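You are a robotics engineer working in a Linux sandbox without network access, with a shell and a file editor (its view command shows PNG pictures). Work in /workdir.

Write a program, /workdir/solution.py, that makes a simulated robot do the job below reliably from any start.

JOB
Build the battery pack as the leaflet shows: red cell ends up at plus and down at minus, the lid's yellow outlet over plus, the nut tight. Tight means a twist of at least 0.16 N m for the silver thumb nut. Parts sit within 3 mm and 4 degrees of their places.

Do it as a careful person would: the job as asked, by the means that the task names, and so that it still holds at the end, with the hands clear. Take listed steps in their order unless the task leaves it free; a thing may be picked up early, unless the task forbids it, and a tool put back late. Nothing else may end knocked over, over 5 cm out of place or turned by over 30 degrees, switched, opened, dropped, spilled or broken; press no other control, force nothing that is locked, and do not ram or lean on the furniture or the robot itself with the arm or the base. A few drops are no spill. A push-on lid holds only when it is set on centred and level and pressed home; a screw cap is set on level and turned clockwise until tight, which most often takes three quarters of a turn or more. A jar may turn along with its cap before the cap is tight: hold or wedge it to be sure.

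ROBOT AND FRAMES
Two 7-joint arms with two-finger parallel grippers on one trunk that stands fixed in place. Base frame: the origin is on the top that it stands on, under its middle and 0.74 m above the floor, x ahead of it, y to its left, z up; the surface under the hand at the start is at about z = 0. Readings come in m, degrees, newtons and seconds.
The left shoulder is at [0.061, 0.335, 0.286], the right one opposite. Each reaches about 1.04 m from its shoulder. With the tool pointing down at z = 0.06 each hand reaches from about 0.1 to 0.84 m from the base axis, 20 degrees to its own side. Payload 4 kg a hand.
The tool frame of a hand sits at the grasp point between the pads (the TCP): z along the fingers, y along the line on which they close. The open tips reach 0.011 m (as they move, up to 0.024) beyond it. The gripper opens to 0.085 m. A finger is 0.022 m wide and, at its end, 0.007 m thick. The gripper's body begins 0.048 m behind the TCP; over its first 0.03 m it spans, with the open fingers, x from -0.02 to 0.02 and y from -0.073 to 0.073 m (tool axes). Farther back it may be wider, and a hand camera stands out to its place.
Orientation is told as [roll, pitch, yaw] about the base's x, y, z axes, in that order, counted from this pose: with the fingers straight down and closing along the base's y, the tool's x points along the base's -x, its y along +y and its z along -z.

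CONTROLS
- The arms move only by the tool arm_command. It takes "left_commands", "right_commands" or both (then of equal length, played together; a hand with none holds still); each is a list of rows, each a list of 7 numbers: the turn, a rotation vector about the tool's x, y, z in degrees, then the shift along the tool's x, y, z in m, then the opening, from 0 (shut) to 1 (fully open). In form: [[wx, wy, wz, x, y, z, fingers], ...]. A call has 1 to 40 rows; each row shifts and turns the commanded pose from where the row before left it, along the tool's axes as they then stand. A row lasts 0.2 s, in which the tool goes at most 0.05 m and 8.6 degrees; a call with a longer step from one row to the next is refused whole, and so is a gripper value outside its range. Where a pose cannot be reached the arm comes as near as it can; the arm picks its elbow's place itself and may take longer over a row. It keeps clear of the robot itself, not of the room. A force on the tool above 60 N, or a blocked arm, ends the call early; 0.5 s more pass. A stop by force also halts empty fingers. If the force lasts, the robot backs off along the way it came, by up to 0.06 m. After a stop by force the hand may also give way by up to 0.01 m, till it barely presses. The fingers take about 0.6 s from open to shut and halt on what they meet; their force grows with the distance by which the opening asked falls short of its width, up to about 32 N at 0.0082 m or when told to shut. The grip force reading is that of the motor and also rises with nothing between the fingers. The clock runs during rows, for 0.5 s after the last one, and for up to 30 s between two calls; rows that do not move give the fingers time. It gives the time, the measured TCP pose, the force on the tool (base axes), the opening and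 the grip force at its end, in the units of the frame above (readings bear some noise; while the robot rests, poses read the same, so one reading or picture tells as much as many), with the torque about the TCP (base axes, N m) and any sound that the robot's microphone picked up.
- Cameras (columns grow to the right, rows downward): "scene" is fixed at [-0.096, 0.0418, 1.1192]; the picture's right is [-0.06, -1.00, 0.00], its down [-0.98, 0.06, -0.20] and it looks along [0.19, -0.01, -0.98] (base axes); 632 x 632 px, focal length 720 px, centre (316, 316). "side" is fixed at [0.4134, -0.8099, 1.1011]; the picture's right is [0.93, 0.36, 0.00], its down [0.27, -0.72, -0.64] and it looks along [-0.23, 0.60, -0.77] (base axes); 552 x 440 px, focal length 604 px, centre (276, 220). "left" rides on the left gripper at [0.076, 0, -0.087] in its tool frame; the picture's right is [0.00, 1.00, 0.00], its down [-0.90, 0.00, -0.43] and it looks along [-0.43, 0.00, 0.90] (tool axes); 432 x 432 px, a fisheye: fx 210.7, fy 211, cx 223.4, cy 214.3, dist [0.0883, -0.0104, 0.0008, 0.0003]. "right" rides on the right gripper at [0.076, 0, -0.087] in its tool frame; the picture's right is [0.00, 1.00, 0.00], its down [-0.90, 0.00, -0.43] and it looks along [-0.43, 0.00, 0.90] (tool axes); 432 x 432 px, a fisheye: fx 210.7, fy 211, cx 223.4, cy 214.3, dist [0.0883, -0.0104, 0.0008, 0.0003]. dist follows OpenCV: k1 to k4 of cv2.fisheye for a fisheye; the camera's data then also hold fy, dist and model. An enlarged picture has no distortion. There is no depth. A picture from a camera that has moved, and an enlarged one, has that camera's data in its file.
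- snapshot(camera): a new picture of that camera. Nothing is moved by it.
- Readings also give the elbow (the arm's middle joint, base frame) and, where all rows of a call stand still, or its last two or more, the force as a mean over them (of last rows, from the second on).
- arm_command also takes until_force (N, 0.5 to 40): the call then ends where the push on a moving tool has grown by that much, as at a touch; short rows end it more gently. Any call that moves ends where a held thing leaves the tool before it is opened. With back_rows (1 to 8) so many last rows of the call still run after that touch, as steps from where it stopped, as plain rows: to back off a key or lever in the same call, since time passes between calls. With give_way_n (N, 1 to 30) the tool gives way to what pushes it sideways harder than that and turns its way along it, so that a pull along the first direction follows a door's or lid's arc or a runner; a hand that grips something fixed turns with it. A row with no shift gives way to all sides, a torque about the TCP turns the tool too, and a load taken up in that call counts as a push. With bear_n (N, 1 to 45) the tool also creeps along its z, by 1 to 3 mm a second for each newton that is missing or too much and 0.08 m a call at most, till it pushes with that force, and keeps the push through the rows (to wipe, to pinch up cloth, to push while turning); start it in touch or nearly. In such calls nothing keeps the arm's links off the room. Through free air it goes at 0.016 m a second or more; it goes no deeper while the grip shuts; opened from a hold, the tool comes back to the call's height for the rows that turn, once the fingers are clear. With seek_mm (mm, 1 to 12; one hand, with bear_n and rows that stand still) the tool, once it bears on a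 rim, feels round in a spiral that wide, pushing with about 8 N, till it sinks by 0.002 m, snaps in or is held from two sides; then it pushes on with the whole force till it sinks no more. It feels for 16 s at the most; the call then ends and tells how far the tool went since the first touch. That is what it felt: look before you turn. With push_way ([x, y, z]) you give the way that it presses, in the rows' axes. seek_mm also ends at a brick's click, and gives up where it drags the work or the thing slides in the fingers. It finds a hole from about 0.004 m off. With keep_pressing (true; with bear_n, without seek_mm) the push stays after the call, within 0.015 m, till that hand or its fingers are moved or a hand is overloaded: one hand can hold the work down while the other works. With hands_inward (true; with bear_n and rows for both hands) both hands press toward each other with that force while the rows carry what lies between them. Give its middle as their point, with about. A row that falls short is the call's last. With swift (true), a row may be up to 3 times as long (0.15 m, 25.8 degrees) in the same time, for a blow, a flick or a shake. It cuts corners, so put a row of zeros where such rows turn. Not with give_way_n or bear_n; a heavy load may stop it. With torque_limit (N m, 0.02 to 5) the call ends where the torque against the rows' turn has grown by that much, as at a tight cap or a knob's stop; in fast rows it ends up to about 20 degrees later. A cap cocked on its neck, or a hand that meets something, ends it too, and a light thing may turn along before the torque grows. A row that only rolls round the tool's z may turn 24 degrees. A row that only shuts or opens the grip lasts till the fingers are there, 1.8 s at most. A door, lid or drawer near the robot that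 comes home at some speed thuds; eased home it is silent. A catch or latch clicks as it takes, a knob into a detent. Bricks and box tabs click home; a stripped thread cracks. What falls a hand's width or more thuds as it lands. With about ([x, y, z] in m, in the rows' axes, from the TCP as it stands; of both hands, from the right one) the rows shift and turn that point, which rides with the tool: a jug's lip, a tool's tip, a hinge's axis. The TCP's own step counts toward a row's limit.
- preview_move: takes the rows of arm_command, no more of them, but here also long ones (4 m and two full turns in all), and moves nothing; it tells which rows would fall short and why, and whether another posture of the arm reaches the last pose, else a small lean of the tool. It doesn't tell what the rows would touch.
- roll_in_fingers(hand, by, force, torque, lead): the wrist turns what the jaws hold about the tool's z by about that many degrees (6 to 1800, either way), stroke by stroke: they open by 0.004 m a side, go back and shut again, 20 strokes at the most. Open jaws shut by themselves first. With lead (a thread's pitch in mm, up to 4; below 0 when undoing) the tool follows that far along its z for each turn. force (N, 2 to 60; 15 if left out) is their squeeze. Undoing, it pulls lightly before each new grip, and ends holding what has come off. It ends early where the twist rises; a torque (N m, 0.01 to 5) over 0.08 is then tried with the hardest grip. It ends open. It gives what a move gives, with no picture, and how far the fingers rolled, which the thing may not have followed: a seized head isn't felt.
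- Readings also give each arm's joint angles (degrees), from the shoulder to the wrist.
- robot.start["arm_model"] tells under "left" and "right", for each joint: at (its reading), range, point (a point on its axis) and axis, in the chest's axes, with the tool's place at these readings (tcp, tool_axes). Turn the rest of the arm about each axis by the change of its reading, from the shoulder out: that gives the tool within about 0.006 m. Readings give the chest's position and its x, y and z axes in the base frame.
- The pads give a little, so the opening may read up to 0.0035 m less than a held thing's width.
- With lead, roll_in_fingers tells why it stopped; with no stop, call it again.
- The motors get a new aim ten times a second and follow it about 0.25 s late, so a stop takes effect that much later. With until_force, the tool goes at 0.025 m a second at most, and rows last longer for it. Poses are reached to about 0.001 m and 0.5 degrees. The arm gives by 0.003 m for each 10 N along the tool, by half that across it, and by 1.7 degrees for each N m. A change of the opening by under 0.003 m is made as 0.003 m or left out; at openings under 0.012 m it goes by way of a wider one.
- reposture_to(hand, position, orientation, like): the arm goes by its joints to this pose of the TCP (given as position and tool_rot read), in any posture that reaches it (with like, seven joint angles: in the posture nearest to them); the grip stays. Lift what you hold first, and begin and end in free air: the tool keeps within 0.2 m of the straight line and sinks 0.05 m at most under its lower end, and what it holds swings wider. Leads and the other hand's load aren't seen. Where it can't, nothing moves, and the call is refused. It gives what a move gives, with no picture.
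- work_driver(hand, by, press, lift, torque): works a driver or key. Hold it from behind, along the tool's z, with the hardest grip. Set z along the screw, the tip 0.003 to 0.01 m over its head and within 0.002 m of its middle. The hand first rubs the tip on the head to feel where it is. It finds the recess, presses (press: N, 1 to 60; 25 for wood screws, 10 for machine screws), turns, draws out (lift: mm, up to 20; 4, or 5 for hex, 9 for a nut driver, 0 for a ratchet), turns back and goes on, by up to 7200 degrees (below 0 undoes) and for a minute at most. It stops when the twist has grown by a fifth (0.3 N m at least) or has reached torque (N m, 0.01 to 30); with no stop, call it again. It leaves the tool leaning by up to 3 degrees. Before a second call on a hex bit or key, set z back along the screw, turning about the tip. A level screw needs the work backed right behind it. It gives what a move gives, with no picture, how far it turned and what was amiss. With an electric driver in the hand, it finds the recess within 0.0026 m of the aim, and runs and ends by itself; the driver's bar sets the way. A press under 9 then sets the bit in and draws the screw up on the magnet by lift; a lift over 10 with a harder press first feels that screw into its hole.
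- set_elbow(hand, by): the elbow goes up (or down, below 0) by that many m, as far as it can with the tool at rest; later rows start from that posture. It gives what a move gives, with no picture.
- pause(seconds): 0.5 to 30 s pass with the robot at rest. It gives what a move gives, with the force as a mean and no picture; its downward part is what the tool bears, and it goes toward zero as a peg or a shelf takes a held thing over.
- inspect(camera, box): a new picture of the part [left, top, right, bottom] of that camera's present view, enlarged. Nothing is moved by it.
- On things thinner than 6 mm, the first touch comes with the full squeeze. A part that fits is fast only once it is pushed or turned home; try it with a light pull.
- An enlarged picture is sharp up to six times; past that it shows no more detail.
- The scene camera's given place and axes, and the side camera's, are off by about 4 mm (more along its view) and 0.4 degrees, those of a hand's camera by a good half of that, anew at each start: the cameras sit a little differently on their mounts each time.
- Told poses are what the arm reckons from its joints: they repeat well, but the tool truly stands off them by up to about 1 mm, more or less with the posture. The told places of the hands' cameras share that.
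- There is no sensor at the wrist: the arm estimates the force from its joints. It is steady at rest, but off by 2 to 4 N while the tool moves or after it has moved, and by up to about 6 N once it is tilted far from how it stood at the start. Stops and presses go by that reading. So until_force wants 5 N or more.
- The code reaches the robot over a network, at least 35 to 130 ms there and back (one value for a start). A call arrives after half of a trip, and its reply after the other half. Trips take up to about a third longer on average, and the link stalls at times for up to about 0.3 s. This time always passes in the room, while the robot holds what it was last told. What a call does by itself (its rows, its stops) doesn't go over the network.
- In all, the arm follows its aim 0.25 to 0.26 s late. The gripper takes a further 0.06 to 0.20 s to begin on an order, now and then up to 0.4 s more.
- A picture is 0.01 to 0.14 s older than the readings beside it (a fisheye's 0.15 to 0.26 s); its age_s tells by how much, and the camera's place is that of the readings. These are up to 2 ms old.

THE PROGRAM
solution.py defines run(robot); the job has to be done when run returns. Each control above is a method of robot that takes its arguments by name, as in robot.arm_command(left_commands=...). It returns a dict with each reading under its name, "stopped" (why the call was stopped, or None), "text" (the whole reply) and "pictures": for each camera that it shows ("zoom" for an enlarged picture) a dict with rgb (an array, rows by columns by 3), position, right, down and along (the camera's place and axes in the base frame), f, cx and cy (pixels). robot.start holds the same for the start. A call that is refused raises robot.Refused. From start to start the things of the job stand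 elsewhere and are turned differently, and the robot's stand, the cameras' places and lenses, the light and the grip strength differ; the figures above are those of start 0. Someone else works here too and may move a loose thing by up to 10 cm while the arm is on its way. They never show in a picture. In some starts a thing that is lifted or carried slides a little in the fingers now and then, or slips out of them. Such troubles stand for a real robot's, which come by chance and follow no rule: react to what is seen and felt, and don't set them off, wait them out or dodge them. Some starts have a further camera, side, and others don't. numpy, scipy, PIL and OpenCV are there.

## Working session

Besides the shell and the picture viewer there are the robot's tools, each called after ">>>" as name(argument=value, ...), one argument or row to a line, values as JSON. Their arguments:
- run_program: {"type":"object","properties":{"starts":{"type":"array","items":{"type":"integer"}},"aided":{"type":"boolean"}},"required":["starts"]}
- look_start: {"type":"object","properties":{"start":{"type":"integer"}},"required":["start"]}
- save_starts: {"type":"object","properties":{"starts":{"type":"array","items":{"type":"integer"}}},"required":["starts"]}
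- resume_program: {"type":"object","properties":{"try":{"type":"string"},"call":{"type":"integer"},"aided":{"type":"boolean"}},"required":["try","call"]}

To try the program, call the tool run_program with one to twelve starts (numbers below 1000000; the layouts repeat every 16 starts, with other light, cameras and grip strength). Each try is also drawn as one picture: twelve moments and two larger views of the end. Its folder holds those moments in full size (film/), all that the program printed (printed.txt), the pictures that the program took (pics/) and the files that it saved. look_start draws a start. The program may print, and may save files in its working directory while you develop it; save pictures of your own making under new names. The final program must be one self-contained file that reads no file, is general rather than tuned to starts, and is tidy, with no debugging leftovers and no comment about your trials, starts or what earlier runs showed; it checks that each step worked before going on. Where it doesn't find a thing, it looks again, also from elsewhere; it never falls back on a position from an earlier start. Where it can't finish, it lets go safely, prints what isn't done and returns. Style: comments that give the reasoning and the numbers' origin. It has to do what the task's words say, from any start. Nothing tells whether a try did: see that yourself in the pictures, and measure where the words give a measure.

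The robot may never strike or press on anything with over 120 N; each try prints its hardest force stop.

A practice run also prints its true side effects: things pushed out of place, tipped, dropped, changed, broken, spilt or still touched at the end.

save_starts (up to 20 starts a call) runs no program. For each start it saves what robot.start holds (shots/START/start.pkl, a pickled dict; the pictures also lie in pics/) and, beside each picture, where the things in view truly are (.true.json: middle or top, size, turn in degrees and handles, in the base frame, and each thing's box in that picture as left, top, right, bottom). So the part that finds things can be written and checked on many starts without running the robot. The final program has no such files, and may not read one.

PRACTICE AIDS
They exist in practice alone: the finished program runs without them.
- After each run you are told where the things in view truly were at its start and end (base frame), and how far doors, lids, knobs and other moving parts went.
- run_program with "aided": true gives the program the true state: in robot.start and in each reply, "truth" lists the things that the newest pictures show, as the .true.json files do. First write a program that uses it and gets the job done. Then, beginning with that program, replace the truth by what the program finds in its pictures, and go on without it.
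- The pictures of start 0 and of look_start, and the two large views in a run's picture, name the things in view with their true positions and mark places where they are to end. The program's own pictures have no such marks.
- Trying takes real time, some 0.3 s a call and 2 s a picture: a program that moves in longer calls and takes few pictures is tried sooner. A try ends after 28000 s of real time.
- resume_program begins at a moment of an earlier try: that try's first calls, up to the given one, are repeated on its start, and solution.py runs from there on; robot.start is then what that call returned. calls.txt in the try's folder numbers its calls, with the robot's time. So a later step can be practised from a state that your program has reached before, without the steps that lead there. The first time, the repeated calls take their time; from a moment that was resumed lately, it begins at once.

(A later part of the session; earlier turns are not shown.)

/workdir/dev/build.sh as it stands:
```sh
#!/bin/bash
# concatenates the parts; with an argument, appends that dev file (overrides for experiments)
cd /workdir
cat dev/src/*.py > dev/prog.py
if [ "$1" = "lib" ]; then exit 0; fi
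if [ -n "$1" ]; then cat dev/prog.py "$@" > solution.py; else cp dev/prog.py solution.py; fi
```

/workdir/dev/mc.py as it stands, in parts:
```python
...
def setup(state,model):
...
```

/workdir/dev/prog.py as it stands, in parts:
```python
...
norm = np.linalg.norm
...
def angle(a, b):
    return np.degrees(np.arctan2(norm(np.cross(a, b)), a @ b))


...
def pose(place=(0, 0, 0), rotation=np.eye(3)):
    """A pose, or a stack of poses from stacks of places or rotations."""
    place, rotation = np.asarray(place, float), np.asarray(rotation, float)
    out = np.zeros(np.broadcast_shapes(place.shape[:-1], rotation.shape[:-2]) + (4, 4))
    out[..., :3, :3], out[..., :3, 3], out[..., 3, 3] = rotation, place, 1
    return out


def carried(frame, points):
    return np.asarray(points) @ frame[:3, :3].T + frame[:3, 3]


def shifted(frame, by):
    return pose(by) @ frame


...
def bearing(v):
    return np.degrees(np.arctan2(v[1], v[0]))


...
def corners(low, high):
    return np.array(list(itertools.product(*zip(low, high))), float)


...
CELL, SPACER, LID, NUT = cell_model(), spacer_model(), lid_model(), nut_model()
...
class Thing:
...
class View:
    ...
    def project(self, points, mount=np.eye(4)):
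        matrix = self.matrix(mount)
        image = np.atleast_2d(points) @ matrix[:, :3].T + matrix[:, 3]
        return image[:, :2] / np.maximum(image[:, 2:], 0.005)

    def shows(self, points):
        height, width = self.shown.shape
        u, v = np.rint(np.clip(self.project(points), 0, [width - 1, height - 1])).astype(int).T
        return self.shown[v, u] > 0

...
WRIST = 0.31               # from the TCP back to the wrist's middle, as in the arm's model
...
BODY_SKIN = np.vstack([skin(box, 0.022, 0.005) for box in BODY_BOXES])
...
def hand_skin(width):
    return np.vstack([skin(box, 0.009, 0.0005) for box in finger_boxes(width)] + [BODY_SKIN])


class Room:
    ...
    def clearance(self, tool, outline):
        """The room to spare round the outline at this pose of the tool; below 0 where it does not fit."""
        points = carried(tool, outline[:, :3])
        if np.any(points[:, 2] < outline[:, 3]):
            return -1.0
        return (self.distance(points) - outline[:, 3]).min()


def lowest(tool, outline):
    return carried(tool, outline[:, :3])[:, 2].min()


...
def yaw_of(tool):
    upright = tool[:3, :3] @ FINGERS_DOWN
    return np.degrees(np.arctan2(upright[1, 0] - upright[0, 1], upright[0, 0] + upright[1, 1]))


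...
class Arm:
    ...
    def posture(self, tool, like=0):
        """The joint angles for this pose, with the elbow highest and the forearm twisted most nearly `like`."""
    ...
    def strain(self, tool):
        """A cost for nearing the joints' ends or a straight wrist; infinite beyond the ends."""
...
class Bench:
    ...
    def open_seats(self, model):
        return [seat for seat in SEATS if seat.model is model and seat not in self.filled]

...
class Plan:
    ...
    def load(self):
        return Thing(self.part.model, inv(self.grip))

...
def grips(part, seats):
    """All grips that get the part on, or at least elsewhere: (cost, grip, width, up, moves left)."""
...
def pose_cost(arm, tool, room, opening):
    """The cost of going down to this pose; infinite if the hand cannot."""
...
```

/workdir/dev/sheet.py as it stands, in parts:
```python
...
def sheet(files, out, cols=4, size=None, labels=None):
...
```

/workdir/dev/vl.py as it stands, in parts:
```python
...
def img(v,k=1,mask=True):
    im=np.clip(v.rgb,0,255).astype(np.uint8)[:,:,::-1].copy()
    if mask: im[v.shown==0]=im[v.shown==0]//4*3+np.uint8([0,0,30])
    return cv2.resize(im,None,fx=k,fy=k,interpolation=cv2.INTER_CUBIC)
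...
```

View /workdir/view/a.png

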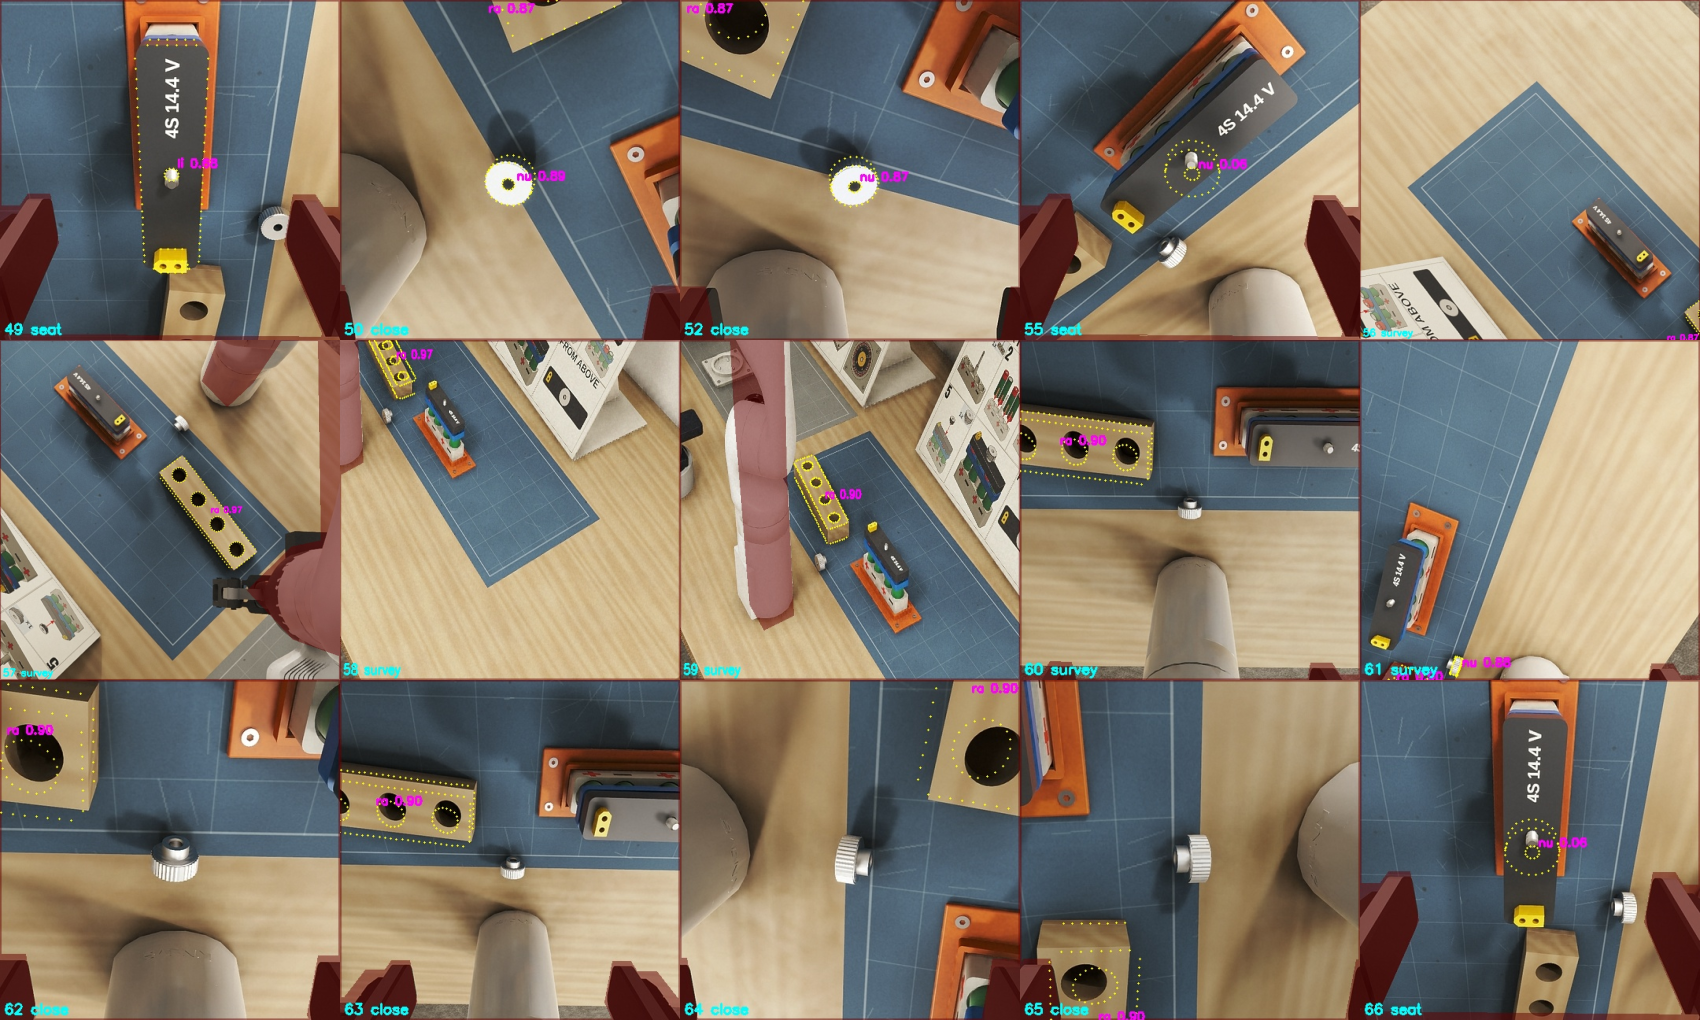

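```bash
cd /workdir && cat > dev/r14.py <<'E'
import sys; sys.path.insert(0,'/workdir/dev')
import mc
from mc import *
run,call='046_start9',298
state=pickle.load(open(f'runs/{run}/state_{call}.pkl','rb')); mc.START=pickle.load(open(f'runs/{run}/start0.pkl','rb'))
fake,job=setup(state,NUT); b=job.bench
part=Thing(NUT,pose([.1704,-.3432,.0105])); b.loose=[part]
arm=job.rig.arms[0]; print(arm.shoulder, arm.joint_ends)
room=b.room(without=part); seen=set()
for cost,grip,width,up,left in grips(part,b.open_seats(NUT)):
    if up[2]<.9 or not left: continue
    p=Plan(arm,part,grip,width,up,left); t=p.tool; above=shifted(t,.11*Z)
    w=carried(t,-WRIST*Z)-arm.shoulder; wa=w+.11*Z
    if norm(w)<.23: continue
    hs=hand_skin(round(p.opening,3))
    print('cost %.1f yaw %4.0f lean %2.0f toward %4.0f |w| %.3f %.3f strain %.1f %.1f q'%(cost,yaw_of(t),angle(t[:3,2],-Z),bearing(-t[:3,2]),norm(w),norm(wa),arm.strain(t),arm.strain(above)),np.round(arm.posture(t)),'low %.3f'%lowest(t,BODY_SKIN),'clear',np.round([room.clearance(shifted(t,l*Z),hs)*1000 for l in (0,.025,.05)]),'%.1f'%pose_cost(arm,t,room,p.opening))
E
python3 dev/r14.py | awk '!/strain inf/' ; python3 dev/r14.py | wc -l
```

```text
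[ 0.06  -0.33   0.286] [175. 126. 175. 145. 175. 117. 175.]
cost 33.9 yaw  180 lean 25 toward   -0 |w| 0.248 0.280 strain 1.0 0.0 q [ -3.  36.  -0. 144.   3.  24.  -0.] low 0.060 clear [-13.  10.  24.] inf
cost 36.2 yaw  180 lean 35 toward   -0 |w| 0.295 0.313 strain 0.0 0.0 q [ -3.  42.  -0. 135.   2.  37.   0.] low 0.038 clear [-10.  -3.  13.] inf
cost 39.0 yaw  180 lean 45 toward   -0 |w| 0.340 0.345 strain 0.0 0.0 q [ -2.  49.  -0. 127.   2.  49.   0.] low 0.015 clear [-13.  -8.   4.] inf
cost 42.2 yaw  180 lean 55 toward   -0 |w| 0.383 0.375 strain 0.0 0.0 q [ -2.  57.  -0. 119.   2.  59.   0.] low -0.008 clear [-1000.   -12.    -4.] inf
cost 45.9 yaw  180 lean 65 toward   -0 |w| 0.423 0.402 strain 0.0 0.0 q [ -2.  64.  -0. 111.   2.  69.   0.] low -0.031 clear [-1000. -1000.   -14.] inf
cost 36.2 yaw -165 lean 35 toward   15 |w| 0.290 0.309 strain 0.0 0.0 q [  7.  42.  -0. 136.   8.  36.   0.] low 0.038 clear [-13.  -6.   6.] inf
cost 39.0 yaw -165 lean 45 toward   15 |w| 0.335 0.340 strain 0.0 0.0 q [  8.  49.  -0. 128.   7.  48.   0.] low 0.015 clear [-14. -14.  -3.] inf
cost 42.2 yaw -165 lean 55 toward   15 |w| 0.378 0.370 strain 0.0 0.0 q [  9.  57.  -0. 120.   6.  58.   0.] low -0.008 clear [-1000.   -12.   -14.] inf
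cost 45.9 yaw -165 lean 65 toward   15 |w| 0.418 0.397 strain 0.0 0.0 q [  9.  64.  -0. 112.   6.  68.   0.] low -0.031 clear [-1000. -1000.    -9.] inf
cost 36.2 yaw -150 lean 35 toward   30 |w| 0.281 0.300 strain 0.0 0.0 q [ 16.  42.  -0. 138.  14.  35.  -0.] low 0.038 clear [-11.  -8.   6.] inf
cost 39.0 yaw -150 lean 45 toward   30 |w| 0.326 0.331 strain 0.0 0.0 q [ 18.  49.  -0. 130.  12.  46.   0.] low 0.015 clear [ -9. -10.  -3.] inf
cost 42.2 yaw -150 lean 55 toward   30 |w| 0.368 0.359 strain 0.0 0.0 q [ 19.  57.  -0. 122.  11.  56.   0.] low -0.008 clear [-1000.    -9.    -3.] inf
cost 45.9 yaw -150 lean 65 toward   30 |w| 0.408 0.387 strain 0.0 0.0 q [ 20.  64.  -0. 114.  10.  66.   0.] low -0.031 clear [-1000. -1000.    -7.] inf
cost 45.9 yaw   30 lean 65 toward -150 |w| 0.251 0.214 strain 0.9 inf q [-132.   74.   -0.  143.  -33.   31.   22.] low -0.031 clear [-1000. -1000.   -61.] inf
cost 45.9 yaw -150 lean 65 toward -150 |w| 0.251 0.214 strain 3.5 inf q [-132.   74.   -0.  143.  -33.   31. -158.] low 0.006 clear [-61. -61. -61.] inf
cost 36.2 yaw -135 lean 35 toward   45 |w| 0.268 0.288 strain 0.4 0.0 q [ 26.  42.  -0. 140.  20.  32.  -2.] low 0.038 clear [-3.  1. 15.] inf
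cost 39.0 yaw -135 lean 45 toward   45 |w| 0.311 0.316 strain 0.0 0.0 q [ 29.  49.  -0. 133.  17.  43.  -1.] low 0.015 clear [-13.   1.  15.] inf
cost 42.2 yaw -135 lean 55 toward   45 |w| 0.353 0.344 strain 0.0 0.0 q [ 30.  57.  -0. 125.  15.  54.  -0.] low -0.008 clear [-1000.   -14.     7.] inf
cost 45.9 yaw -135 lean 65 toward   45 |w| 0.393 0.371 strain 0.0 0.0 q [ 31.  64.  -0. 117.  14.  64.  -0.] low -0.031 clear [-1000. -1000.   -16.] inf
cost 45.9 yaw   45 lean 65 toward -135 |w| 0.273 0.240 strain 0.2 inf q [-114.   71.   -0.  139.  -33.   38.   17.] low -0.031 clear [-1000. -1000.   -46.] inf
cost 45.9 yaw -135 lean 65 toward -135 |w| 0.273 0.240 strain 3.1 inf q [-114.   71.   -0.  139.  -33.   38. -163.] low 0.006 clear [-46. -46. -46.] inf
cost 36.2 yaw -120 lean 35 toward   60 |w| 0.250 0.271 strain 0.9 0.3 q [ 36.  43.  -0. 144.  29.  29.  -5.] low 0.038 clear [3. 5. 5.] 4.0
cost 39.0 yaw -120 lean 45 toward   60 |w| 0.292 0.298 strain 0.0 0.0 q [ 39.  49.  -0. 136.  23.  40.  -3.] low 0.015 clear [-20.   5.   9.] inf
cost 42.2 yaw -120 lean 55 toward   60 |w| 0.334 0.325 strain 0.0 0.0 q [ 42.  57.  -0. 128.  20.  50.  -2.] low -0.008 clear [-1000.   -18.     7.] inf
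cost 42.2 yaw   60 lean 55 toward -120 |w| 0.256 0.243 strain 0.7 inf q [-95.  61.  -0. 143. -37.  35.  17.] low -0.008 clear [-1000.   -30.   -30.] inf
cost 42.2 yaw -120 lean 55 toward -120 |w| 0.256 0.243 strain 3.6 inf q [ -95.   61.   -0.  143.  -37.   35. -163.] low 0.026 clear [-30. -30. -30.] inf
cost 45.9 yaw -120 lean 65 toward   60 |w| 0.375 0.351 strain 0.0 0.0 q [ 43.  65.  -0. 121.  18.  60.  -2.] low -0.031 clear [-1000. -1000.   -16.] inf
cost 45.9 yaw   60 lean 65 toward -120 |w| 0.299 0.268 strain 0.0 0.3 q [-98.  68.  -0. 135. -30.  44.  12.] low -0.031 clear [-1000. -1000.   -31.] inf
cost 39.0 yaw -105 lean 45 toward   75 |w| 0.270 0.276 strain 0.3 0.1 q [ 51.  50.  -0. 140.  30.  36.  -7.] low 0.015 clear [-7. -4. -4.] inf
cost 42.2 yaw -105 lean 55 toward   75 |w| 0.311 0.301 strain 0.0 0.0 q [ 53.  57.  -0. 132.  25.  46.  -5.] low -0.008 clear [-1000.    -6.     3.] inf
cost 42.2 yaw   75 lean 55 toward -105 |w| 0.283 0.272 strain 0.0 0.2 q [-81.  59.  -0. 138. -31.  41.  10.] low -0.008 clear [-1000.   -18.   -18.] inf
cost 45.9 yaw -105 lean 65 toward   75 |w| 0.352 0.327 strain 0.0 0.0 q [ 55.  65.  -0. 125.  22.  56.  -4.] low -0.031 clear [-1000. -1000.    -8.] inf
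cost 45.9 yaw   75 lean 65 toward -105 |w| 0.325 0.297 strain 0.0 0.0 q [-83.  66.  -0. 130. -26.  50.   8.] low -0.031 clear [-1000. -1000.   -14.] inf
cost 39.0 yaw   90 lean 45 toward  -90 |w| 0.267 0.273 strain 0.4 0.2 q [-65.  50.  -0. 140. -31.  36.   8.] low 0.015 clear [-8. -8. -6.] inf
cost 42.2 yaw  -90 lean 55 toward   90 |w| 0.286 0.275 strain 0.0 0.2 q [ 66.  58.  -0. 137.  30.  41. -10.] low -0.008 clear [-1000.   -16.   -16.] inf
cost 42.2 yaw   90 lean 55 toward  -90 |w| 0.309 0.299 strain 0.0 0.0 q [-68.  57.  -0. 133. -25.  46.   5.] low -0.008 clear [-1000.    -8.    -8.] inf
cost 45.9 yaw  -90 lean 65 toward   90 |w| 0.327 0.300 strain 0.0 0.0 q [ 68.  66.  -0. 130.  26.  51.  -7.] low -0.031 clear [-1000. -1000.   -12.] inf
cost 45.9 yaw   90 lean 65 toward  -90 |w| 0.350 0.324 strain 0.0 0.0 q [-70.  65.  -0. 125. -22.  55.   4.] low -0.031 clear [-1000. -1000.    -8.] inf
cost 36.2 yaw  105 lean 35 toward  -75 |w| 0.248 0.269 strain 1.0 0.3 q [-50.  43.  -0. 144. -30.  29.   6.] low 0.038 clear [-14.  -5.   4.] inf
cost 39.0 yaw  105 lean 45 toward  -75 |w| 0.290 0.296 strain 0.0 0.0 q [-54.  49.  -0. 136. -23.  40.   3.] low 0.015 clear [-14. -15.  -3.] inf
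cost 42.2 yaw  105 lean 55 toward  105 |w| 0.259 0.246 strain 3.6 inf q [ 80.  60.  -0. 142.  37.  36. 164.] low 0.026 clear [-30. -30. -30.] inf
cost 42.2 yaw  -75 lean 55 toward  105 |w| 0.259 0.246 strain 0.6 1.0 q [ 80.  60.  -0. 142.  37.  36. -16.] low -0.008 clear [-1000.   -30.   -30.] inf
cost 42.2 yaw  105 lean 55 toward  -75 |w| 0.332 0.322 strain 0.0 0.0 q [-56.  57.  -0. 129. -20.  50.   2.] low -0.008 clear [-1000.   -12.   -14.] inf
cost 45.9 yaw  -75 lean 65 toward  105 |w| 0.301 0.271 strain 0.0 0.3 q [ 83.  68.  -0. 134.  29.  45. -12.] low -0.031 clear [-1000. -1000.   -30.] inf
cost 45.9 yaw  105 lean 65 toward  -75 |w| 0.373 0.349 strain 0.0 0.0 q [-58.  65.  -0. 121. -18.  60.   2.] low -0.031 clear [-1000. -1000.   -13.] inf
cost 36.2 yaw  120 lean 35 toward  -60 |w| 0.266 0.286 strain 0.4 0.0 q [-40.  42.  -0. 141. -21.  32.   2.] low 0.038 clear [-15. -15. -11.] inf
cost 39.0 yaw  120 lean 45 toward  -60 |w| 0.310 0.315 strain 0.0 0.0 q [-43.  49.  -0. 133. -17.  43.   1.] low 0.015 clear [-16. -15. -13.] inf
cost 42.2 yaw  120 lean 55 toward  -60 |w| 0.352 0.342 strain 0.0 0.0 q [-45.  57.  -0. 125. -15.  53.   1.] low -0.008 clear [-1000.   -18.   -15.] inf
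cost 45.9 yaw  120 lean 65 toward  120 |w| 0.276 0.243 strain 3.0 inf q [ 98.  70.  -0. 139.  32.  39. 163.] low 0.006 clear [-44. -44. -44.] inf
cost 45.9 yaw  -60 lean 65 toward  120 |w| 0.276 0.243 strain 0.1 inf q [ 98.  70.  -0. 139.  32.  39. -17.] low -0.031 clear [-1000. -1000.   -44.] inf
cost 45.9 yaw  120 lean 65 toward  -60 |w| 0.392 0.369 strain 0.0 0.0 q [-46.  64.  -0. 117. -14.  63.   0.] low -0.031 clear [-1000. -1000.   -16.] inf
cost 36.2 yaw  135 lean 35 toward  -45 |w| 0.280 0.299 strain 0.0 0.0 q [-31.  42.  -0. 138. -14.  35.   0.] low 0.038 clear [-13. -15. -11.] inf
cost 39.0 yaw  135 lean 45 toward  -45 |w| 0.324 0.329 strain 0.0 0.0 q [-33.  49.  -0. 130. -12.  46.  -0.] low 0.015 clear [-16. -14. -12.] inf
cost 42.2 yaw  135 lean 55 toward  -45 |w| 0.367 0.358 strain 0.0 0.0 q [-34.  57.  -0. 122. -11.  56.  -0.] low -0.008 clear [-1000.   -17.   -15.] inf
cost 45.9 yaw  135 lean 65 toward  135 |w| 0.253 0.216 strain 3.4 inf q [116.  73.  -0. 143.  33.  32. 159.] low 0.006 clear [-62. -63. -63.] inf
cost 45.9 yaw  -45 lean 65 toward  135 |w| 0.253 0.216 strain 0.8 inf q [116.  73.  -0. 143.  33.  32. -21.] low -0.031 clear [-1000. -1000.   -63.] inf
cost 45.9 yaw  135 lean 65 toward  -45 |w| 0.407 0.385 strain 0.0 0.0 q [-35.  64.  -0. 115. -10.  66.  -0.] low -0.031 clear [-1000. -1000.   -16.] inf
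cost 36.2 yaw  150 lean 35 toward  -30 |w| 0.290 0.308 strain 0.0 0.0 q [-21.  42.  -0. 136.  -8.  36.  -0.] low 0.038 clear [-13. -15.  -1.] inf
cost 39.0 yaw  150 lean 45 toward  -30 |w| 0.335 0.339 strain 0.0 0.0 q [-22.  49.  -0. 128.  -7.  48.  -0.] low 0.015 clear [-16. -14.  -8.] inf
cost 42.2 yaw  150 lean 55 toward  -30 |w| 0.377 0.369 strain 0.0 0.0 q [-23.  57.  -0. 120.  -7.  58.  -0.] low -0.008 clear [-1000.   -13.   -12.] inf
cost 45.9 yaw  150 lean 65 toward  -30 |w| 0.417 0.396 strain 0.0 0.0 q [-24.  64.  -0. 113.  -6.  68.  -0.] low -0.031 clear [-1000. -1000.   -12.] inf
cost 33.9 yaw  165 lean 25 toward  -15 |w| 0.247 0.280 strain 1.0 0.0 q [-11.  36.  -0. 144.  -4.  24.   0.] low 0.060 clear [-8.  1. 20.] inf
cost 36.2 yaw  165 lean 35 toward  -15 |w| 0.295 0.313 strain 0.0 0.0 q [-12.  42.  -0. 136.  -3.  37.  -0.] low 0.038 clear [-13.  -5.  10.] inf
cost 39.0 yaw  165 lean 45 toward  -15 |w| 0.340 0.345 strain 0.0 0.0 q [-12.  49.  -0. 127.  -3.  48.  -0.] low 0.015 clear [-16. -14.   0.] inf
cost 42.2 yaw  165 lean 55 toward  -15 |w| 0.383 0.374 strain 0.0 0.0 q [-13.  57.  -0. 119.  -2.  59.  -0.] low -0.008 clear [-1000.   -13.   -10.] inf
cost 45.9 yaw  165 lean 65 toward  -15 |w| 0.423 0.402 strain 0.0 0.0 q [-13.  64.  -0. 111.  -2.  69.  -0.] low -0.031 clear [-1000. -1000.   -11.] inf
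139
```

```bash
cd /workdir && cat dev/mcl.py dev/mcl2.sh dev/mc2.sh
```

```text
"""offline MC on made-up layouts with a part near an arm's base. usage: mcl.py first count [model] [-v]"""
import sys; sys.path.insert(0,'/workdir/dev')
import mc
from mc import *
def body(t):
    pts=carried(t.pose,skin((t.model.low,t.model.high),.008,0)[:,:3]); pts[:,2]=np.maximum(pts[:,2],.002); return pts
def layout(rnd):
    b=Bench(); c=np.array([rnd.choice([.199,.249,.299]),rnd.choice([.02,-.03,-.08,-.43,-.43,-.48,-.53,-.58]),0])
    if norm(c[:2]-[.06,-.33])<.2: return None
    b.shell=Thing(SHELL,pose(c+SHELL_TOP*Z,turn(Z,90)))
    up,h=LEAFLET.rests[0]
    b.leaflets=[Thing(LEAFLET,pose(c+[rnd.uniform(.25,.3),rnd.uniform(-.1,.1),h],turn(Z,-90+rnd.uniform(-5,5))@resting(up))),Thing(LEAFLET,pose(c+[.27,.62,h],turn(Z,-90)@resting(up)))]
    if b.room().distance(body(b.shell)+[0,0,0]).min()<-1: return None
    def put(model,xs,ys,z,yaw):
        for _ in range(200):
            t=Thing(model,pose(c+[rnd.uniform(*xs),rnd.uniform(*ys),z],turn(Z,yaw())))
            if b.room().distance(body(t)).min()>.02 and t.place[0]>.03: return t
    b.rack=put(RACK,(-.02,.13),(.06,.25),.015,lambda:90+rnd.uniform(-25,25))
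    if b.rack is None: return None
    n=rnd.choice([2,2,2,3])
    for x in rnd.permutation(RACK_HOLES)[:n]: b.loose.append(Thing(CELL,pose(carried(b.rack.pose,[x,0,.026]),resting(-Z)),floor=RACK_TOP))
    for a in [(CELL,(-.16,.2),(.04,.27),.035,lambda:0)]*(4-n)+[(SPACER,(-.14,.13),(-.2,-.06),.0055,lambda:90+rnd.uniform(-30,30)),(LID,(-.06,.17),(-.3,0),.007,lambda:rnd.uniform(0,360)),(NUT,(-.19,.08),(-.02,.2),.0105,lambda:0)]:
        t=put(*a)
        if t is None: return None
        b.loose.append(t)
    return b
pk=lambda t:(t.model.name,t.pose,t.match,t.floor)
def rad(t): return min(norm(t.place[:2]-[.06,y]) for y in(.33,-.33))
def ltrial(seed,name=None):
    rnd=np.random.default_rng(seed); model=MODELS[name] if name else (CELL,CELL,NUT,NUT,SPACER)[rnd.integers(5)]
    for _ in range(3000):
        b=layout(rnd)
        if b and min(min(rad(t),norm(t.place[:2])+.05) for t in b.loose if t.model is model)<NEAR: break
    state=dict(shell=pk(b.shell),rack=pk(b.rack),leaflets=[pk(t) for t in b.leaflets],loose=[pk(t) for t in b.loose])
    fake,job=setup(state,model); b=job.bench; t0=time.time(); ev=[]; steps=0; ok=True
    parts=' '.join('%s%s r%d'%(np.round(t.place[:2]*1000),'R'*(t.floor>0),rad(t)*1000) for t in b.candidates(model))
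    saved={k:getattr(job,k) for k in('pick','set_in','measure_load','drag')}
    while ok and b.open_seats(model):
        for k,v in saved.items(): setattr(job,k,v)
        b.stalls=0; ok,n,e=play(fake,job,b.candidates(model)[0]); ev+=e; steps+=n
    bad=any(e.startswith(('SETBACK','unmeas')) for e in ev) or fake.short
    if VERB or not ok or bad:
        print('seed %d shell %s rack %s %s %s: %s in %d, short %d, %.1fs'%(seed,np.round(b.shell.place[:2]*1000),np.round(b.rack.place[:2]*1000),model.name,parts,'ok' if ok else 'FAILED',steps,fake.short,time.time()-t0))
        seen=collections.Counter(ev)
        for e,n in seen.items(): print('     ',e,n)
        sys.stdout.flush()
    return model.name,ok,bool(bad),steps,time.time()-t0
NEAR=.17
if __name__=='__main__':
    a=[x for x in sys.argv[1:] if x!='-v']; res=[]; T=time.time()
    for s in range(int(a[0]),int(a[0])+int(a[1])):
        if time.time()-T<480: res.append(ltrial(s,a[2] if len(a)>2 else None))
    for m in PARTS:
        r=[x for x in res if x[0]==m.name]
        if r: print(m.name,len(r),'failed',sum(not x[1] for x in r),'with setbacks',sum(x[2] for x in r),'steps',np.bincount([x[3] for x in r]),'mean time %.1f'%np.mean([x[4] for x in r]))
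#!/bin/bash
# two MC processes: mc2.sh first count [model]
cd /workdir; dev/build.sh lib; export OMP_NUM_THREADS=1 OPENBLAS_NUM_THREADS=1
timeout 560 python3 dev/mcl.py $1 $2 $3 > /tmp/a.txt 2>&1 & timeout 560 python3 dev/mcl.py $(($1+$2)) $2 $3 > /tmp/b.txt 2>&1; wait
cat /tmp/a.txt /tmp/b.txt | cut -c1-190
#!/bin/bash
# two MC processes: mc2.sh first count [model]
cd /workdir; dev/build.sh lib; export OMP_NUM_THREADS=1 OPENBLAS_NUM_THREADS=1
timeout 560 python3 dev/mc.py $1 $2 $3 > /tmp/a.txt 2>&1 & timeout 560 python3 dev/mc.py $(($1+$2)) $2 $3 > /tmp/b.txt 2>&1; wait
cat /tmp/a.txt /tmp/b.txt | cut -c1-150
```

```bash
cd /workdir && grep -A14 "PLAN right nut left=1" runs/033_start25/log.txt | cut -c1-230; grep -A12 "PLAN right nut left=1" runs/038_start105/log.txt | cut -c1-230;  grep -A8 "PLAN right nut left=1" runs/017_start9/log.txt | cut -c1-230; grep -A8 "PLAN left nut left=1" runs/046_start9/log.txt | cut -c1-230
```

```text
[530.4 c302 r289] PLAN right nut left=1 pick yaw -126 lean 35 tw -3 z 27.3 -> [ 369.7 -650.3   10.5] yaw 120 lean 35 tw -8
[553.9 c313 r298]  picked w 0.0248 N 22.5 q [ 31.2  19.9  -0.8 138.6  15.6  55.5   9.5]
[562.3 c318 r305]  held v53 nut m0.62 d[-4.1  0.   3.5] turn[-0.  -0.7  0. ] [ 441.  -615.2  118. ] | true [0.444, -0.618, 0.116] tilt 1 yaw 33.0
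[570.2 c321 r317]   stop: row 12 (right hand): the force 's line, as far alo [0.3753, -0.6602, 0.0272] F [-1.5, 0.6, 0.9] T [-0.22, -0.17, -0.4] w 0.0248
[575.7 c321 r317]  set_in True off [-0.1 -0.1 -1.3]
[577.1 c322 r317] STEP filled [0, 1, 2, 3, 4, 5] loose n0.31(471,-363,12) l0.52(272,-171,14) n1.00(369,-650,9)
[586.8 c328 r322]  note v54 n0.94(372,-654,10) complete
[595.2 c331 r325]  refined v54 nut m0.94 [ 372.6 -654.7   10.5] up[0. 0. 1.] b-47.7 | true [0.372, -0.654, 0.008] tilt 0 yaw 34.0
[595.2 c333 r326] PLAN right nut left=0 pick yaw 132 lean 0 tw -2 z 28.2 -> [ 249.7 -430.3  102.5] yaw -150 lean 0 tw 57
[617.2 c343 r334]  picked w 0.0248 N 23.0 q [-44.7  30.    2.3 100.5  -1.6  49.4   0. ]
[622.7 c346 r337] SETBACK DROPPED nut
[625.3 c349 r339]  seat v57 nut h=None m0.05 | true [0.251, -0.46, 0.094] tilt 0 yaw 28.0
[631.5 c353 r342]  note v58 n0.95(257,-449,96) complete
[631.5 c353 r342] STEP filled [0, 1, 2, 3, 4, 5] loose l0.52(272,-171,14) n0.95(257,-449,96)
[639.4 c357 r346]  note v59 n0.77(251,-460,96) complete
[402.2 c240 r170] PLAN right nut left=1 pick yaw -118 lean 35 tw -6 z 27.3 -> [ 349.6 -670.3   10.5] yaw 120 lean 35 tw -6
[437.3 c252 r179]  picked w 0.025 N 37.5 q [ 33.7  -4.9  -2.7 120.6  14.1  96.4  23. ]
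[444.4 c256 r182]  held v46 nut m0.60 d[-1.7  0.1  2.7] turn[-0.  -0.2  0. ] [ 329.  -714.3  117.4] | true [0.33, -0.716, 0.116] tilt 0 yaw 25.0
[453.9 c259 r194]   stop: row 12 (right hand): the force 's line, as far alo [0.3546, -0.6781, 0.0266] F [-1.8, -2.8, 1.7] T [0.44, 0.1, -0.1] w 0.025
[459.4 c259 r194]  set_in True off [ 0.3  0.1 -1.2]
[461.0 c260 r194] STEP filled [0, 1, 2, 3, 4, 5] loose l0.40(273,-178,14) n1.00(349,-670,9)
[470.8 c266 r198]  note v47 n0.95(351,-673,10) complete
[481.0 c269 r201]  refined v47 nut m0.95 [ 351.7 -673.1   10.6] up[0. 0. 1.] b-83.8 | true [0.352, -0.672, 0.008] tilt 0 yaw 25.0
[481.0 c271 r202] PLAN right nut left=0 pick yaw 126 lean 0 tw -4 z 28.2 -> [ 249.6 -430.3  102.5] yaw -150 lean 0 tw 58
[503.4 c281 r208]  picked w 0.0243 N 37.8 q [-48.5  30.1   1.9 100.4  -1.2  49.6  -2.8]
[509.4 c284 r212]  held v50 nut m0.87 d[-0.2  0.3 -0. ] turn[-0. -0.  0.] [ 230.6 -476.7  118.2] | true [0.23, -0.476, 0.116] tilt 0 yaw 108.0
[512.6 c287 r215]   stop: row 3 (right hand): the force 's line, as far alon [0.2492, -0.4303, 0.1193] F [0.7, -0.3, -0.7] T [0.04, 0.36, 0.14] w 0.0243
[514.3 c287 r215]  set_in True off [ 0.1 -0.1 -0.6]
[342.7 c215 r178] PLAN right nut left=1 pick yaw 51 lean 45 tw -162 z 26.2 -> [ 309.2 -710.    10.5] yaw 90 lean 45 tw -60
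[363.3 c224 r185]  picked w 0.0248 N 26.5 q [  83.6   60.2   83.7  134.8  -22.3   68.2 -104.1]
[368.1 c227 r188]  held v43 nut m0.59 d[0.9 0.1 0. ] turn[ 0.  -0.1  0. ] [ 289.9 -756.8  119.7] | true [0.29, -0.756, 0.116] tilt 2 yaw -173.0
[370.6 c230 r191]   stop: row 12 (right hand): the force 's line, as far alo [0.3089, -0.7027, 0.0258] F [-0.8, 0.8, -1.1] T [-0.14, 0.07, -0.18] w 0.0248
[375.8 c230 r191]  set_in True off [-0.5 -1.1  0.1]
[377.2 c231 r192] STEP filled [0, 1, 2, 3, 4, 5] loose l0.61(271,-174,14) n1.00(308,-711,10)
[384.9 c236 r195]  note v44 n0.96(309,-710,10) complete
[384.9 c236 r195]  refined v44 nut m0.96 [ 309.1 -710.3   10.5] up[0. 0. 1.] b-74.4 | true [0.309, -0.71, 0.008] tilt 0 yaw -174.0
[384.9 c237 r196] PLAN right nut left=0 pick yaw 121 lean 0 tw -3 z 28.2 -> [ 249.2 -430.   102.5] yaw -150 lean 0 tw 56
[561.5 c319 r289] PLAN left nut left=1 pick yaw -164 lean 18 tw 82 z 27.5 -> [389.3 -70.3  10.5] yaw 120 lean 18 tw -7
[582.5 c329 r295]   stop: row 7 (left hand): the held thing left the tool; t [0.1708, -0.3441, 0.1391] F [-0.4, -1.2, 1.5] T [0.16, -0.06, -0.06] w 0.0
[582.5 c329 r295]   text: heard: thud
[584.3 c329 r295] SETBACK the nut slipped out of the fingers
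[602.1 c338 r299]  seat v55 nut h=None m0.06 | true [0.172, -0.327, 0.013] tilt 90 yaw -93.0
[608.5 c342 r303]  note v56  
[608.5 c343 r305]  note v57  
[608.5 c344 r307]  note v58  
[608.5 c345 r308]  note v59  
```

```bash
cd /workdir && cat dev/r10.py dev/r12.py dev/r13.py; ls -la /tmp/nut*.pkl; cat dev/ed.py; cat dev/sheet.py
```

```text
import sys; sys.path.insert(0,'/workdir/dev')
from vl import *
ims=[]
for n in (57,59,61,62,63,64,65):
    v=load('046_start9',n); p=np.array([.170,-.326,.012])
    c=detect(v,NUT,expected=[p],most=0)
    print(n,[(mm(t.place),np.round(t.up,2),round(float(t.match),2)) for t in c])
    for up,h in NUT.rests:
        t=search(v,Thing(NUT,pose([p[0],p[1],h],resting(up))),(0.004,0.004,0,0,0,180*(abs(up[2])<1)))
        print('    ',np.round(up,1),mm(t.place),'%.2f'%t.match,'snug %.0f'%snugness(v,t))
    if n>61:
        im=img(v,2); draw(im,v,c[0],k=2); u,w=(v.project(p)[0]*2).astype(int); ims.append(im[w-150:w+150,u-150:u+150])
cv2.imwrite('view/a.png',np.hstack(ims))
"""collect close views taken while the nut was due: true-nut matches and best false matches"""
import sys,os; sys.path.insert(0,'/workdir/dev')
from vl import *
rows=[]
logs=sorted(glob.glob('/workdir/runs/0[2-4]*/log.txt'))[::-1]
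for f in logs:
    d=os.path.dirname(f); due=False
    for l in open(f):
        if 'STEP' in l: due='[0, 1, 2, 3, 4, 5] ' in l
        m=re.search(r'note v(\d+)',l)
        if m and due and os.path.exists(d+'/v%03d_close.jpg'%int(m[1])): rows.append(d+'/v%03d.pkl'%int(m[1]))
print(len(rows)); pickle.dump(rows,open('/tmp/nutviews.pkl','wb'))
import sys,os; sys.path.insert(0,'/workdir/dev')
from vl import *
rows=pickle.load(open('/tmp/nutviews.pkl','rb'))[int(sys.argv[1])::2]; out=[]
for f in rows:
    v=load(f); c=detect(v,NUT,expected=[v.focus],most=5)
    nuts=[q for q in v.d['truth'] or [] if 'thumb' in q['name']]
    for t in c:
        if t.match<.45: continue
        q=nuts[0] if nuts else None
        real=bool(q) and norm(q['centre'][:2]-t.place[:2])<.012
        out.append((f,t.pose,float(t.match),real,q and q['tilt'],v.d['truth'] is not None,norm(t.place[:2]-v.focus[:2]),snugness(v,t),v.pixel))
pickle.dump(out,open('/tmp/nut%s.pkl'%sys.argv[1],'wb'))
-rw-r--r-- 1 agent agent 69756 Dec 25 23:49 /tmp/nut0.pkl
-rw-r--r-- 1 agent agent 65114 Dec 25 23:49 /tmp/nut1.pkl
-rw-r--r-- 1 agent agent 11557 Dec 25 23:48 /tmp/nutviews.pkl
def sub(f, a, b, n=1):
    s=open(f).read(); assert s.count(a)==n, (f, a, s.count(a)); open(f,'w').write(s.replace(a,b))
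R='/workdir/dev/src/'
H,M,V,A,B,P,J=[R+n for n in '00_head.py 10_models.py 20_vision.py 30_arm.py 40_bench.py 50_plan.py 60_job.py'.split()]
D='/workdir/dev/debug.py'
import sys, cv2, numpy as np
def sheet(files, out, cols=4, size=None, labels=None):
    ims=[]
    for i,f in enumerate(files):
        im=cv2.imread(f) if isinstance(f,str) else f
        if size: im=cv2.resize(im,size,interpolation=cv2.INTER_AREA if size[0]<im.shape[1] else cv2.INTER_CUBIC)
        im=im.copy()
        if labels: cv2.putText(im,str(labels[i]),(5,18),cv2.FONT_HERSHEY_SIMPLEX,0.6,(0,255,255),2)
        ims.append(im)
    h=max(i.shape[0] for i in ims); w=max(i.shape[1] for i in ims)
    rows=(len(ims)+cols-1)//cols
    S=np.zeros((rows*h,cols*w,3),np.uint8)
    for k,im in enumerate(ims):
        r,c=divmod(k,cols); S[r*h:r*h+im.shape[0],c*w:c*w+im.shape[1]]=im
    cv2.imwrite(out,S)
```

```bash
cd /workdir && cat > dev/r15.py <<'E'
"""index all saved views whose truth has a loose nut in view"""
import sys,os; sys.path.insert(0,'/workdir/dev')
from vl import *
out=[]
for j in sorted(glob.glob('/workdir/runs/0[1-4]*/v*_close.jpg')+glob.glob('/workdir/runs/0[1-4]*/v*_survey.jpg')):
    f=j[:j.rindex('_')]+'.pkl'
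    try: d=pickle.load(open(f,'rb'))
    except Exception as e: continue
    nuts=[q for q in d['truth'] or [] if 'thumb' in q['name']]
    out.append((f,j.split('_')[-1][:-4],d['camera'],d['truth'] is not None,nuts[0] if nuts else None))
pickle.dump(out,open('/tmp/nutidx.pkl','wb'))
import collections
print(len(out),collections.Counter((k,c in('left','right'),q and 15*round(q['tilt']/15)) for f,k,c,t,q in out))
E
python3 dev/r15.py
```

```text
3299 Counter({('close', True, 0): 843, ('survey', True, 90): 729, ('survey', False, 0): 601, ('survey', True, 0): 525, ('survey', False, 90): 230, ('close', True, 90): 110, ('close', True, None): 68, ('survey', False, None): 64, ('close', True, 180): 43, ('survey', False, 180): 36, ('survey', False, 45): 25, ('close', True, 45): 25})
```

```bash
cd /workdir && cat > dev/r16.py <<'E'
"""cases: views in which a loose nut on the table truly shows; saves crops"""
import sys,os,collections; sys.path.insert(0,'/workdir/dev')
from vl import *
idx=pickle.load(open('/tmp/nutidx.pkl','rb')); cases=[]; per=collections.Counter()
rnd=np.random.default_rng(0)
for i in rnd.permutation(len(idx)):
    f,k,c,t,q=idx[i]
    if not q or q['centre'][2]>.02: continue
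    cls=45*round(q['tilt']/45); key=(k,c in('left','right'),cls); run=f.split('/')[-2]
    sub=(key,run,tuple(np.round(q['centre'][:2],2)))
    if per[key]>=60 or per[sub]>=(1 if cls==0 else 5): continue
    v=load(f); p=np.array(q['centre'])
    if not v.shows(p+corners([-.013]*3,[.013]*3)).all(): continue
    per[key]+=1; per[sub]+=1; cases.append((f,key,q))
pickle.dump(cases,open('/tmp/nutcases.pkl','wb'))
print({k:n for k,n in per.items() if len(k)==3 and isinstance(k[0],str)})
ims=[]
for f,key,q in sorted(cases,key=lambda c:c[1]):
    if key[0]=='close' and key[2]:
        v=load(f); u,w=v.project(np.array(q['centre']))[0]; s=.022/v.pixel
        im=cv2.warpAffine(img(v),np.array([[70/s,0,70-u*70/s],[0,70/s,70-w*70/s]]),(140,140),flags=cv2.INTER_CUBIC); ims.append(im)
print(len(ims)); sheet(ims[:96],'view/a.png',12)
E
python3 dev/r16.py
```

```text
{('close', True, 0): 60, ('close', True, 180): 17, ('survey', True, 0): 6, ('survey', True, 90): 11, ('survey', False, 0): 55, ('survey', False, 90): 13, ('survey', False, 45): 6, ('close', True, 90): 47, ('close', True, 45): 13, ('survey', False, 180): 16}
77
```

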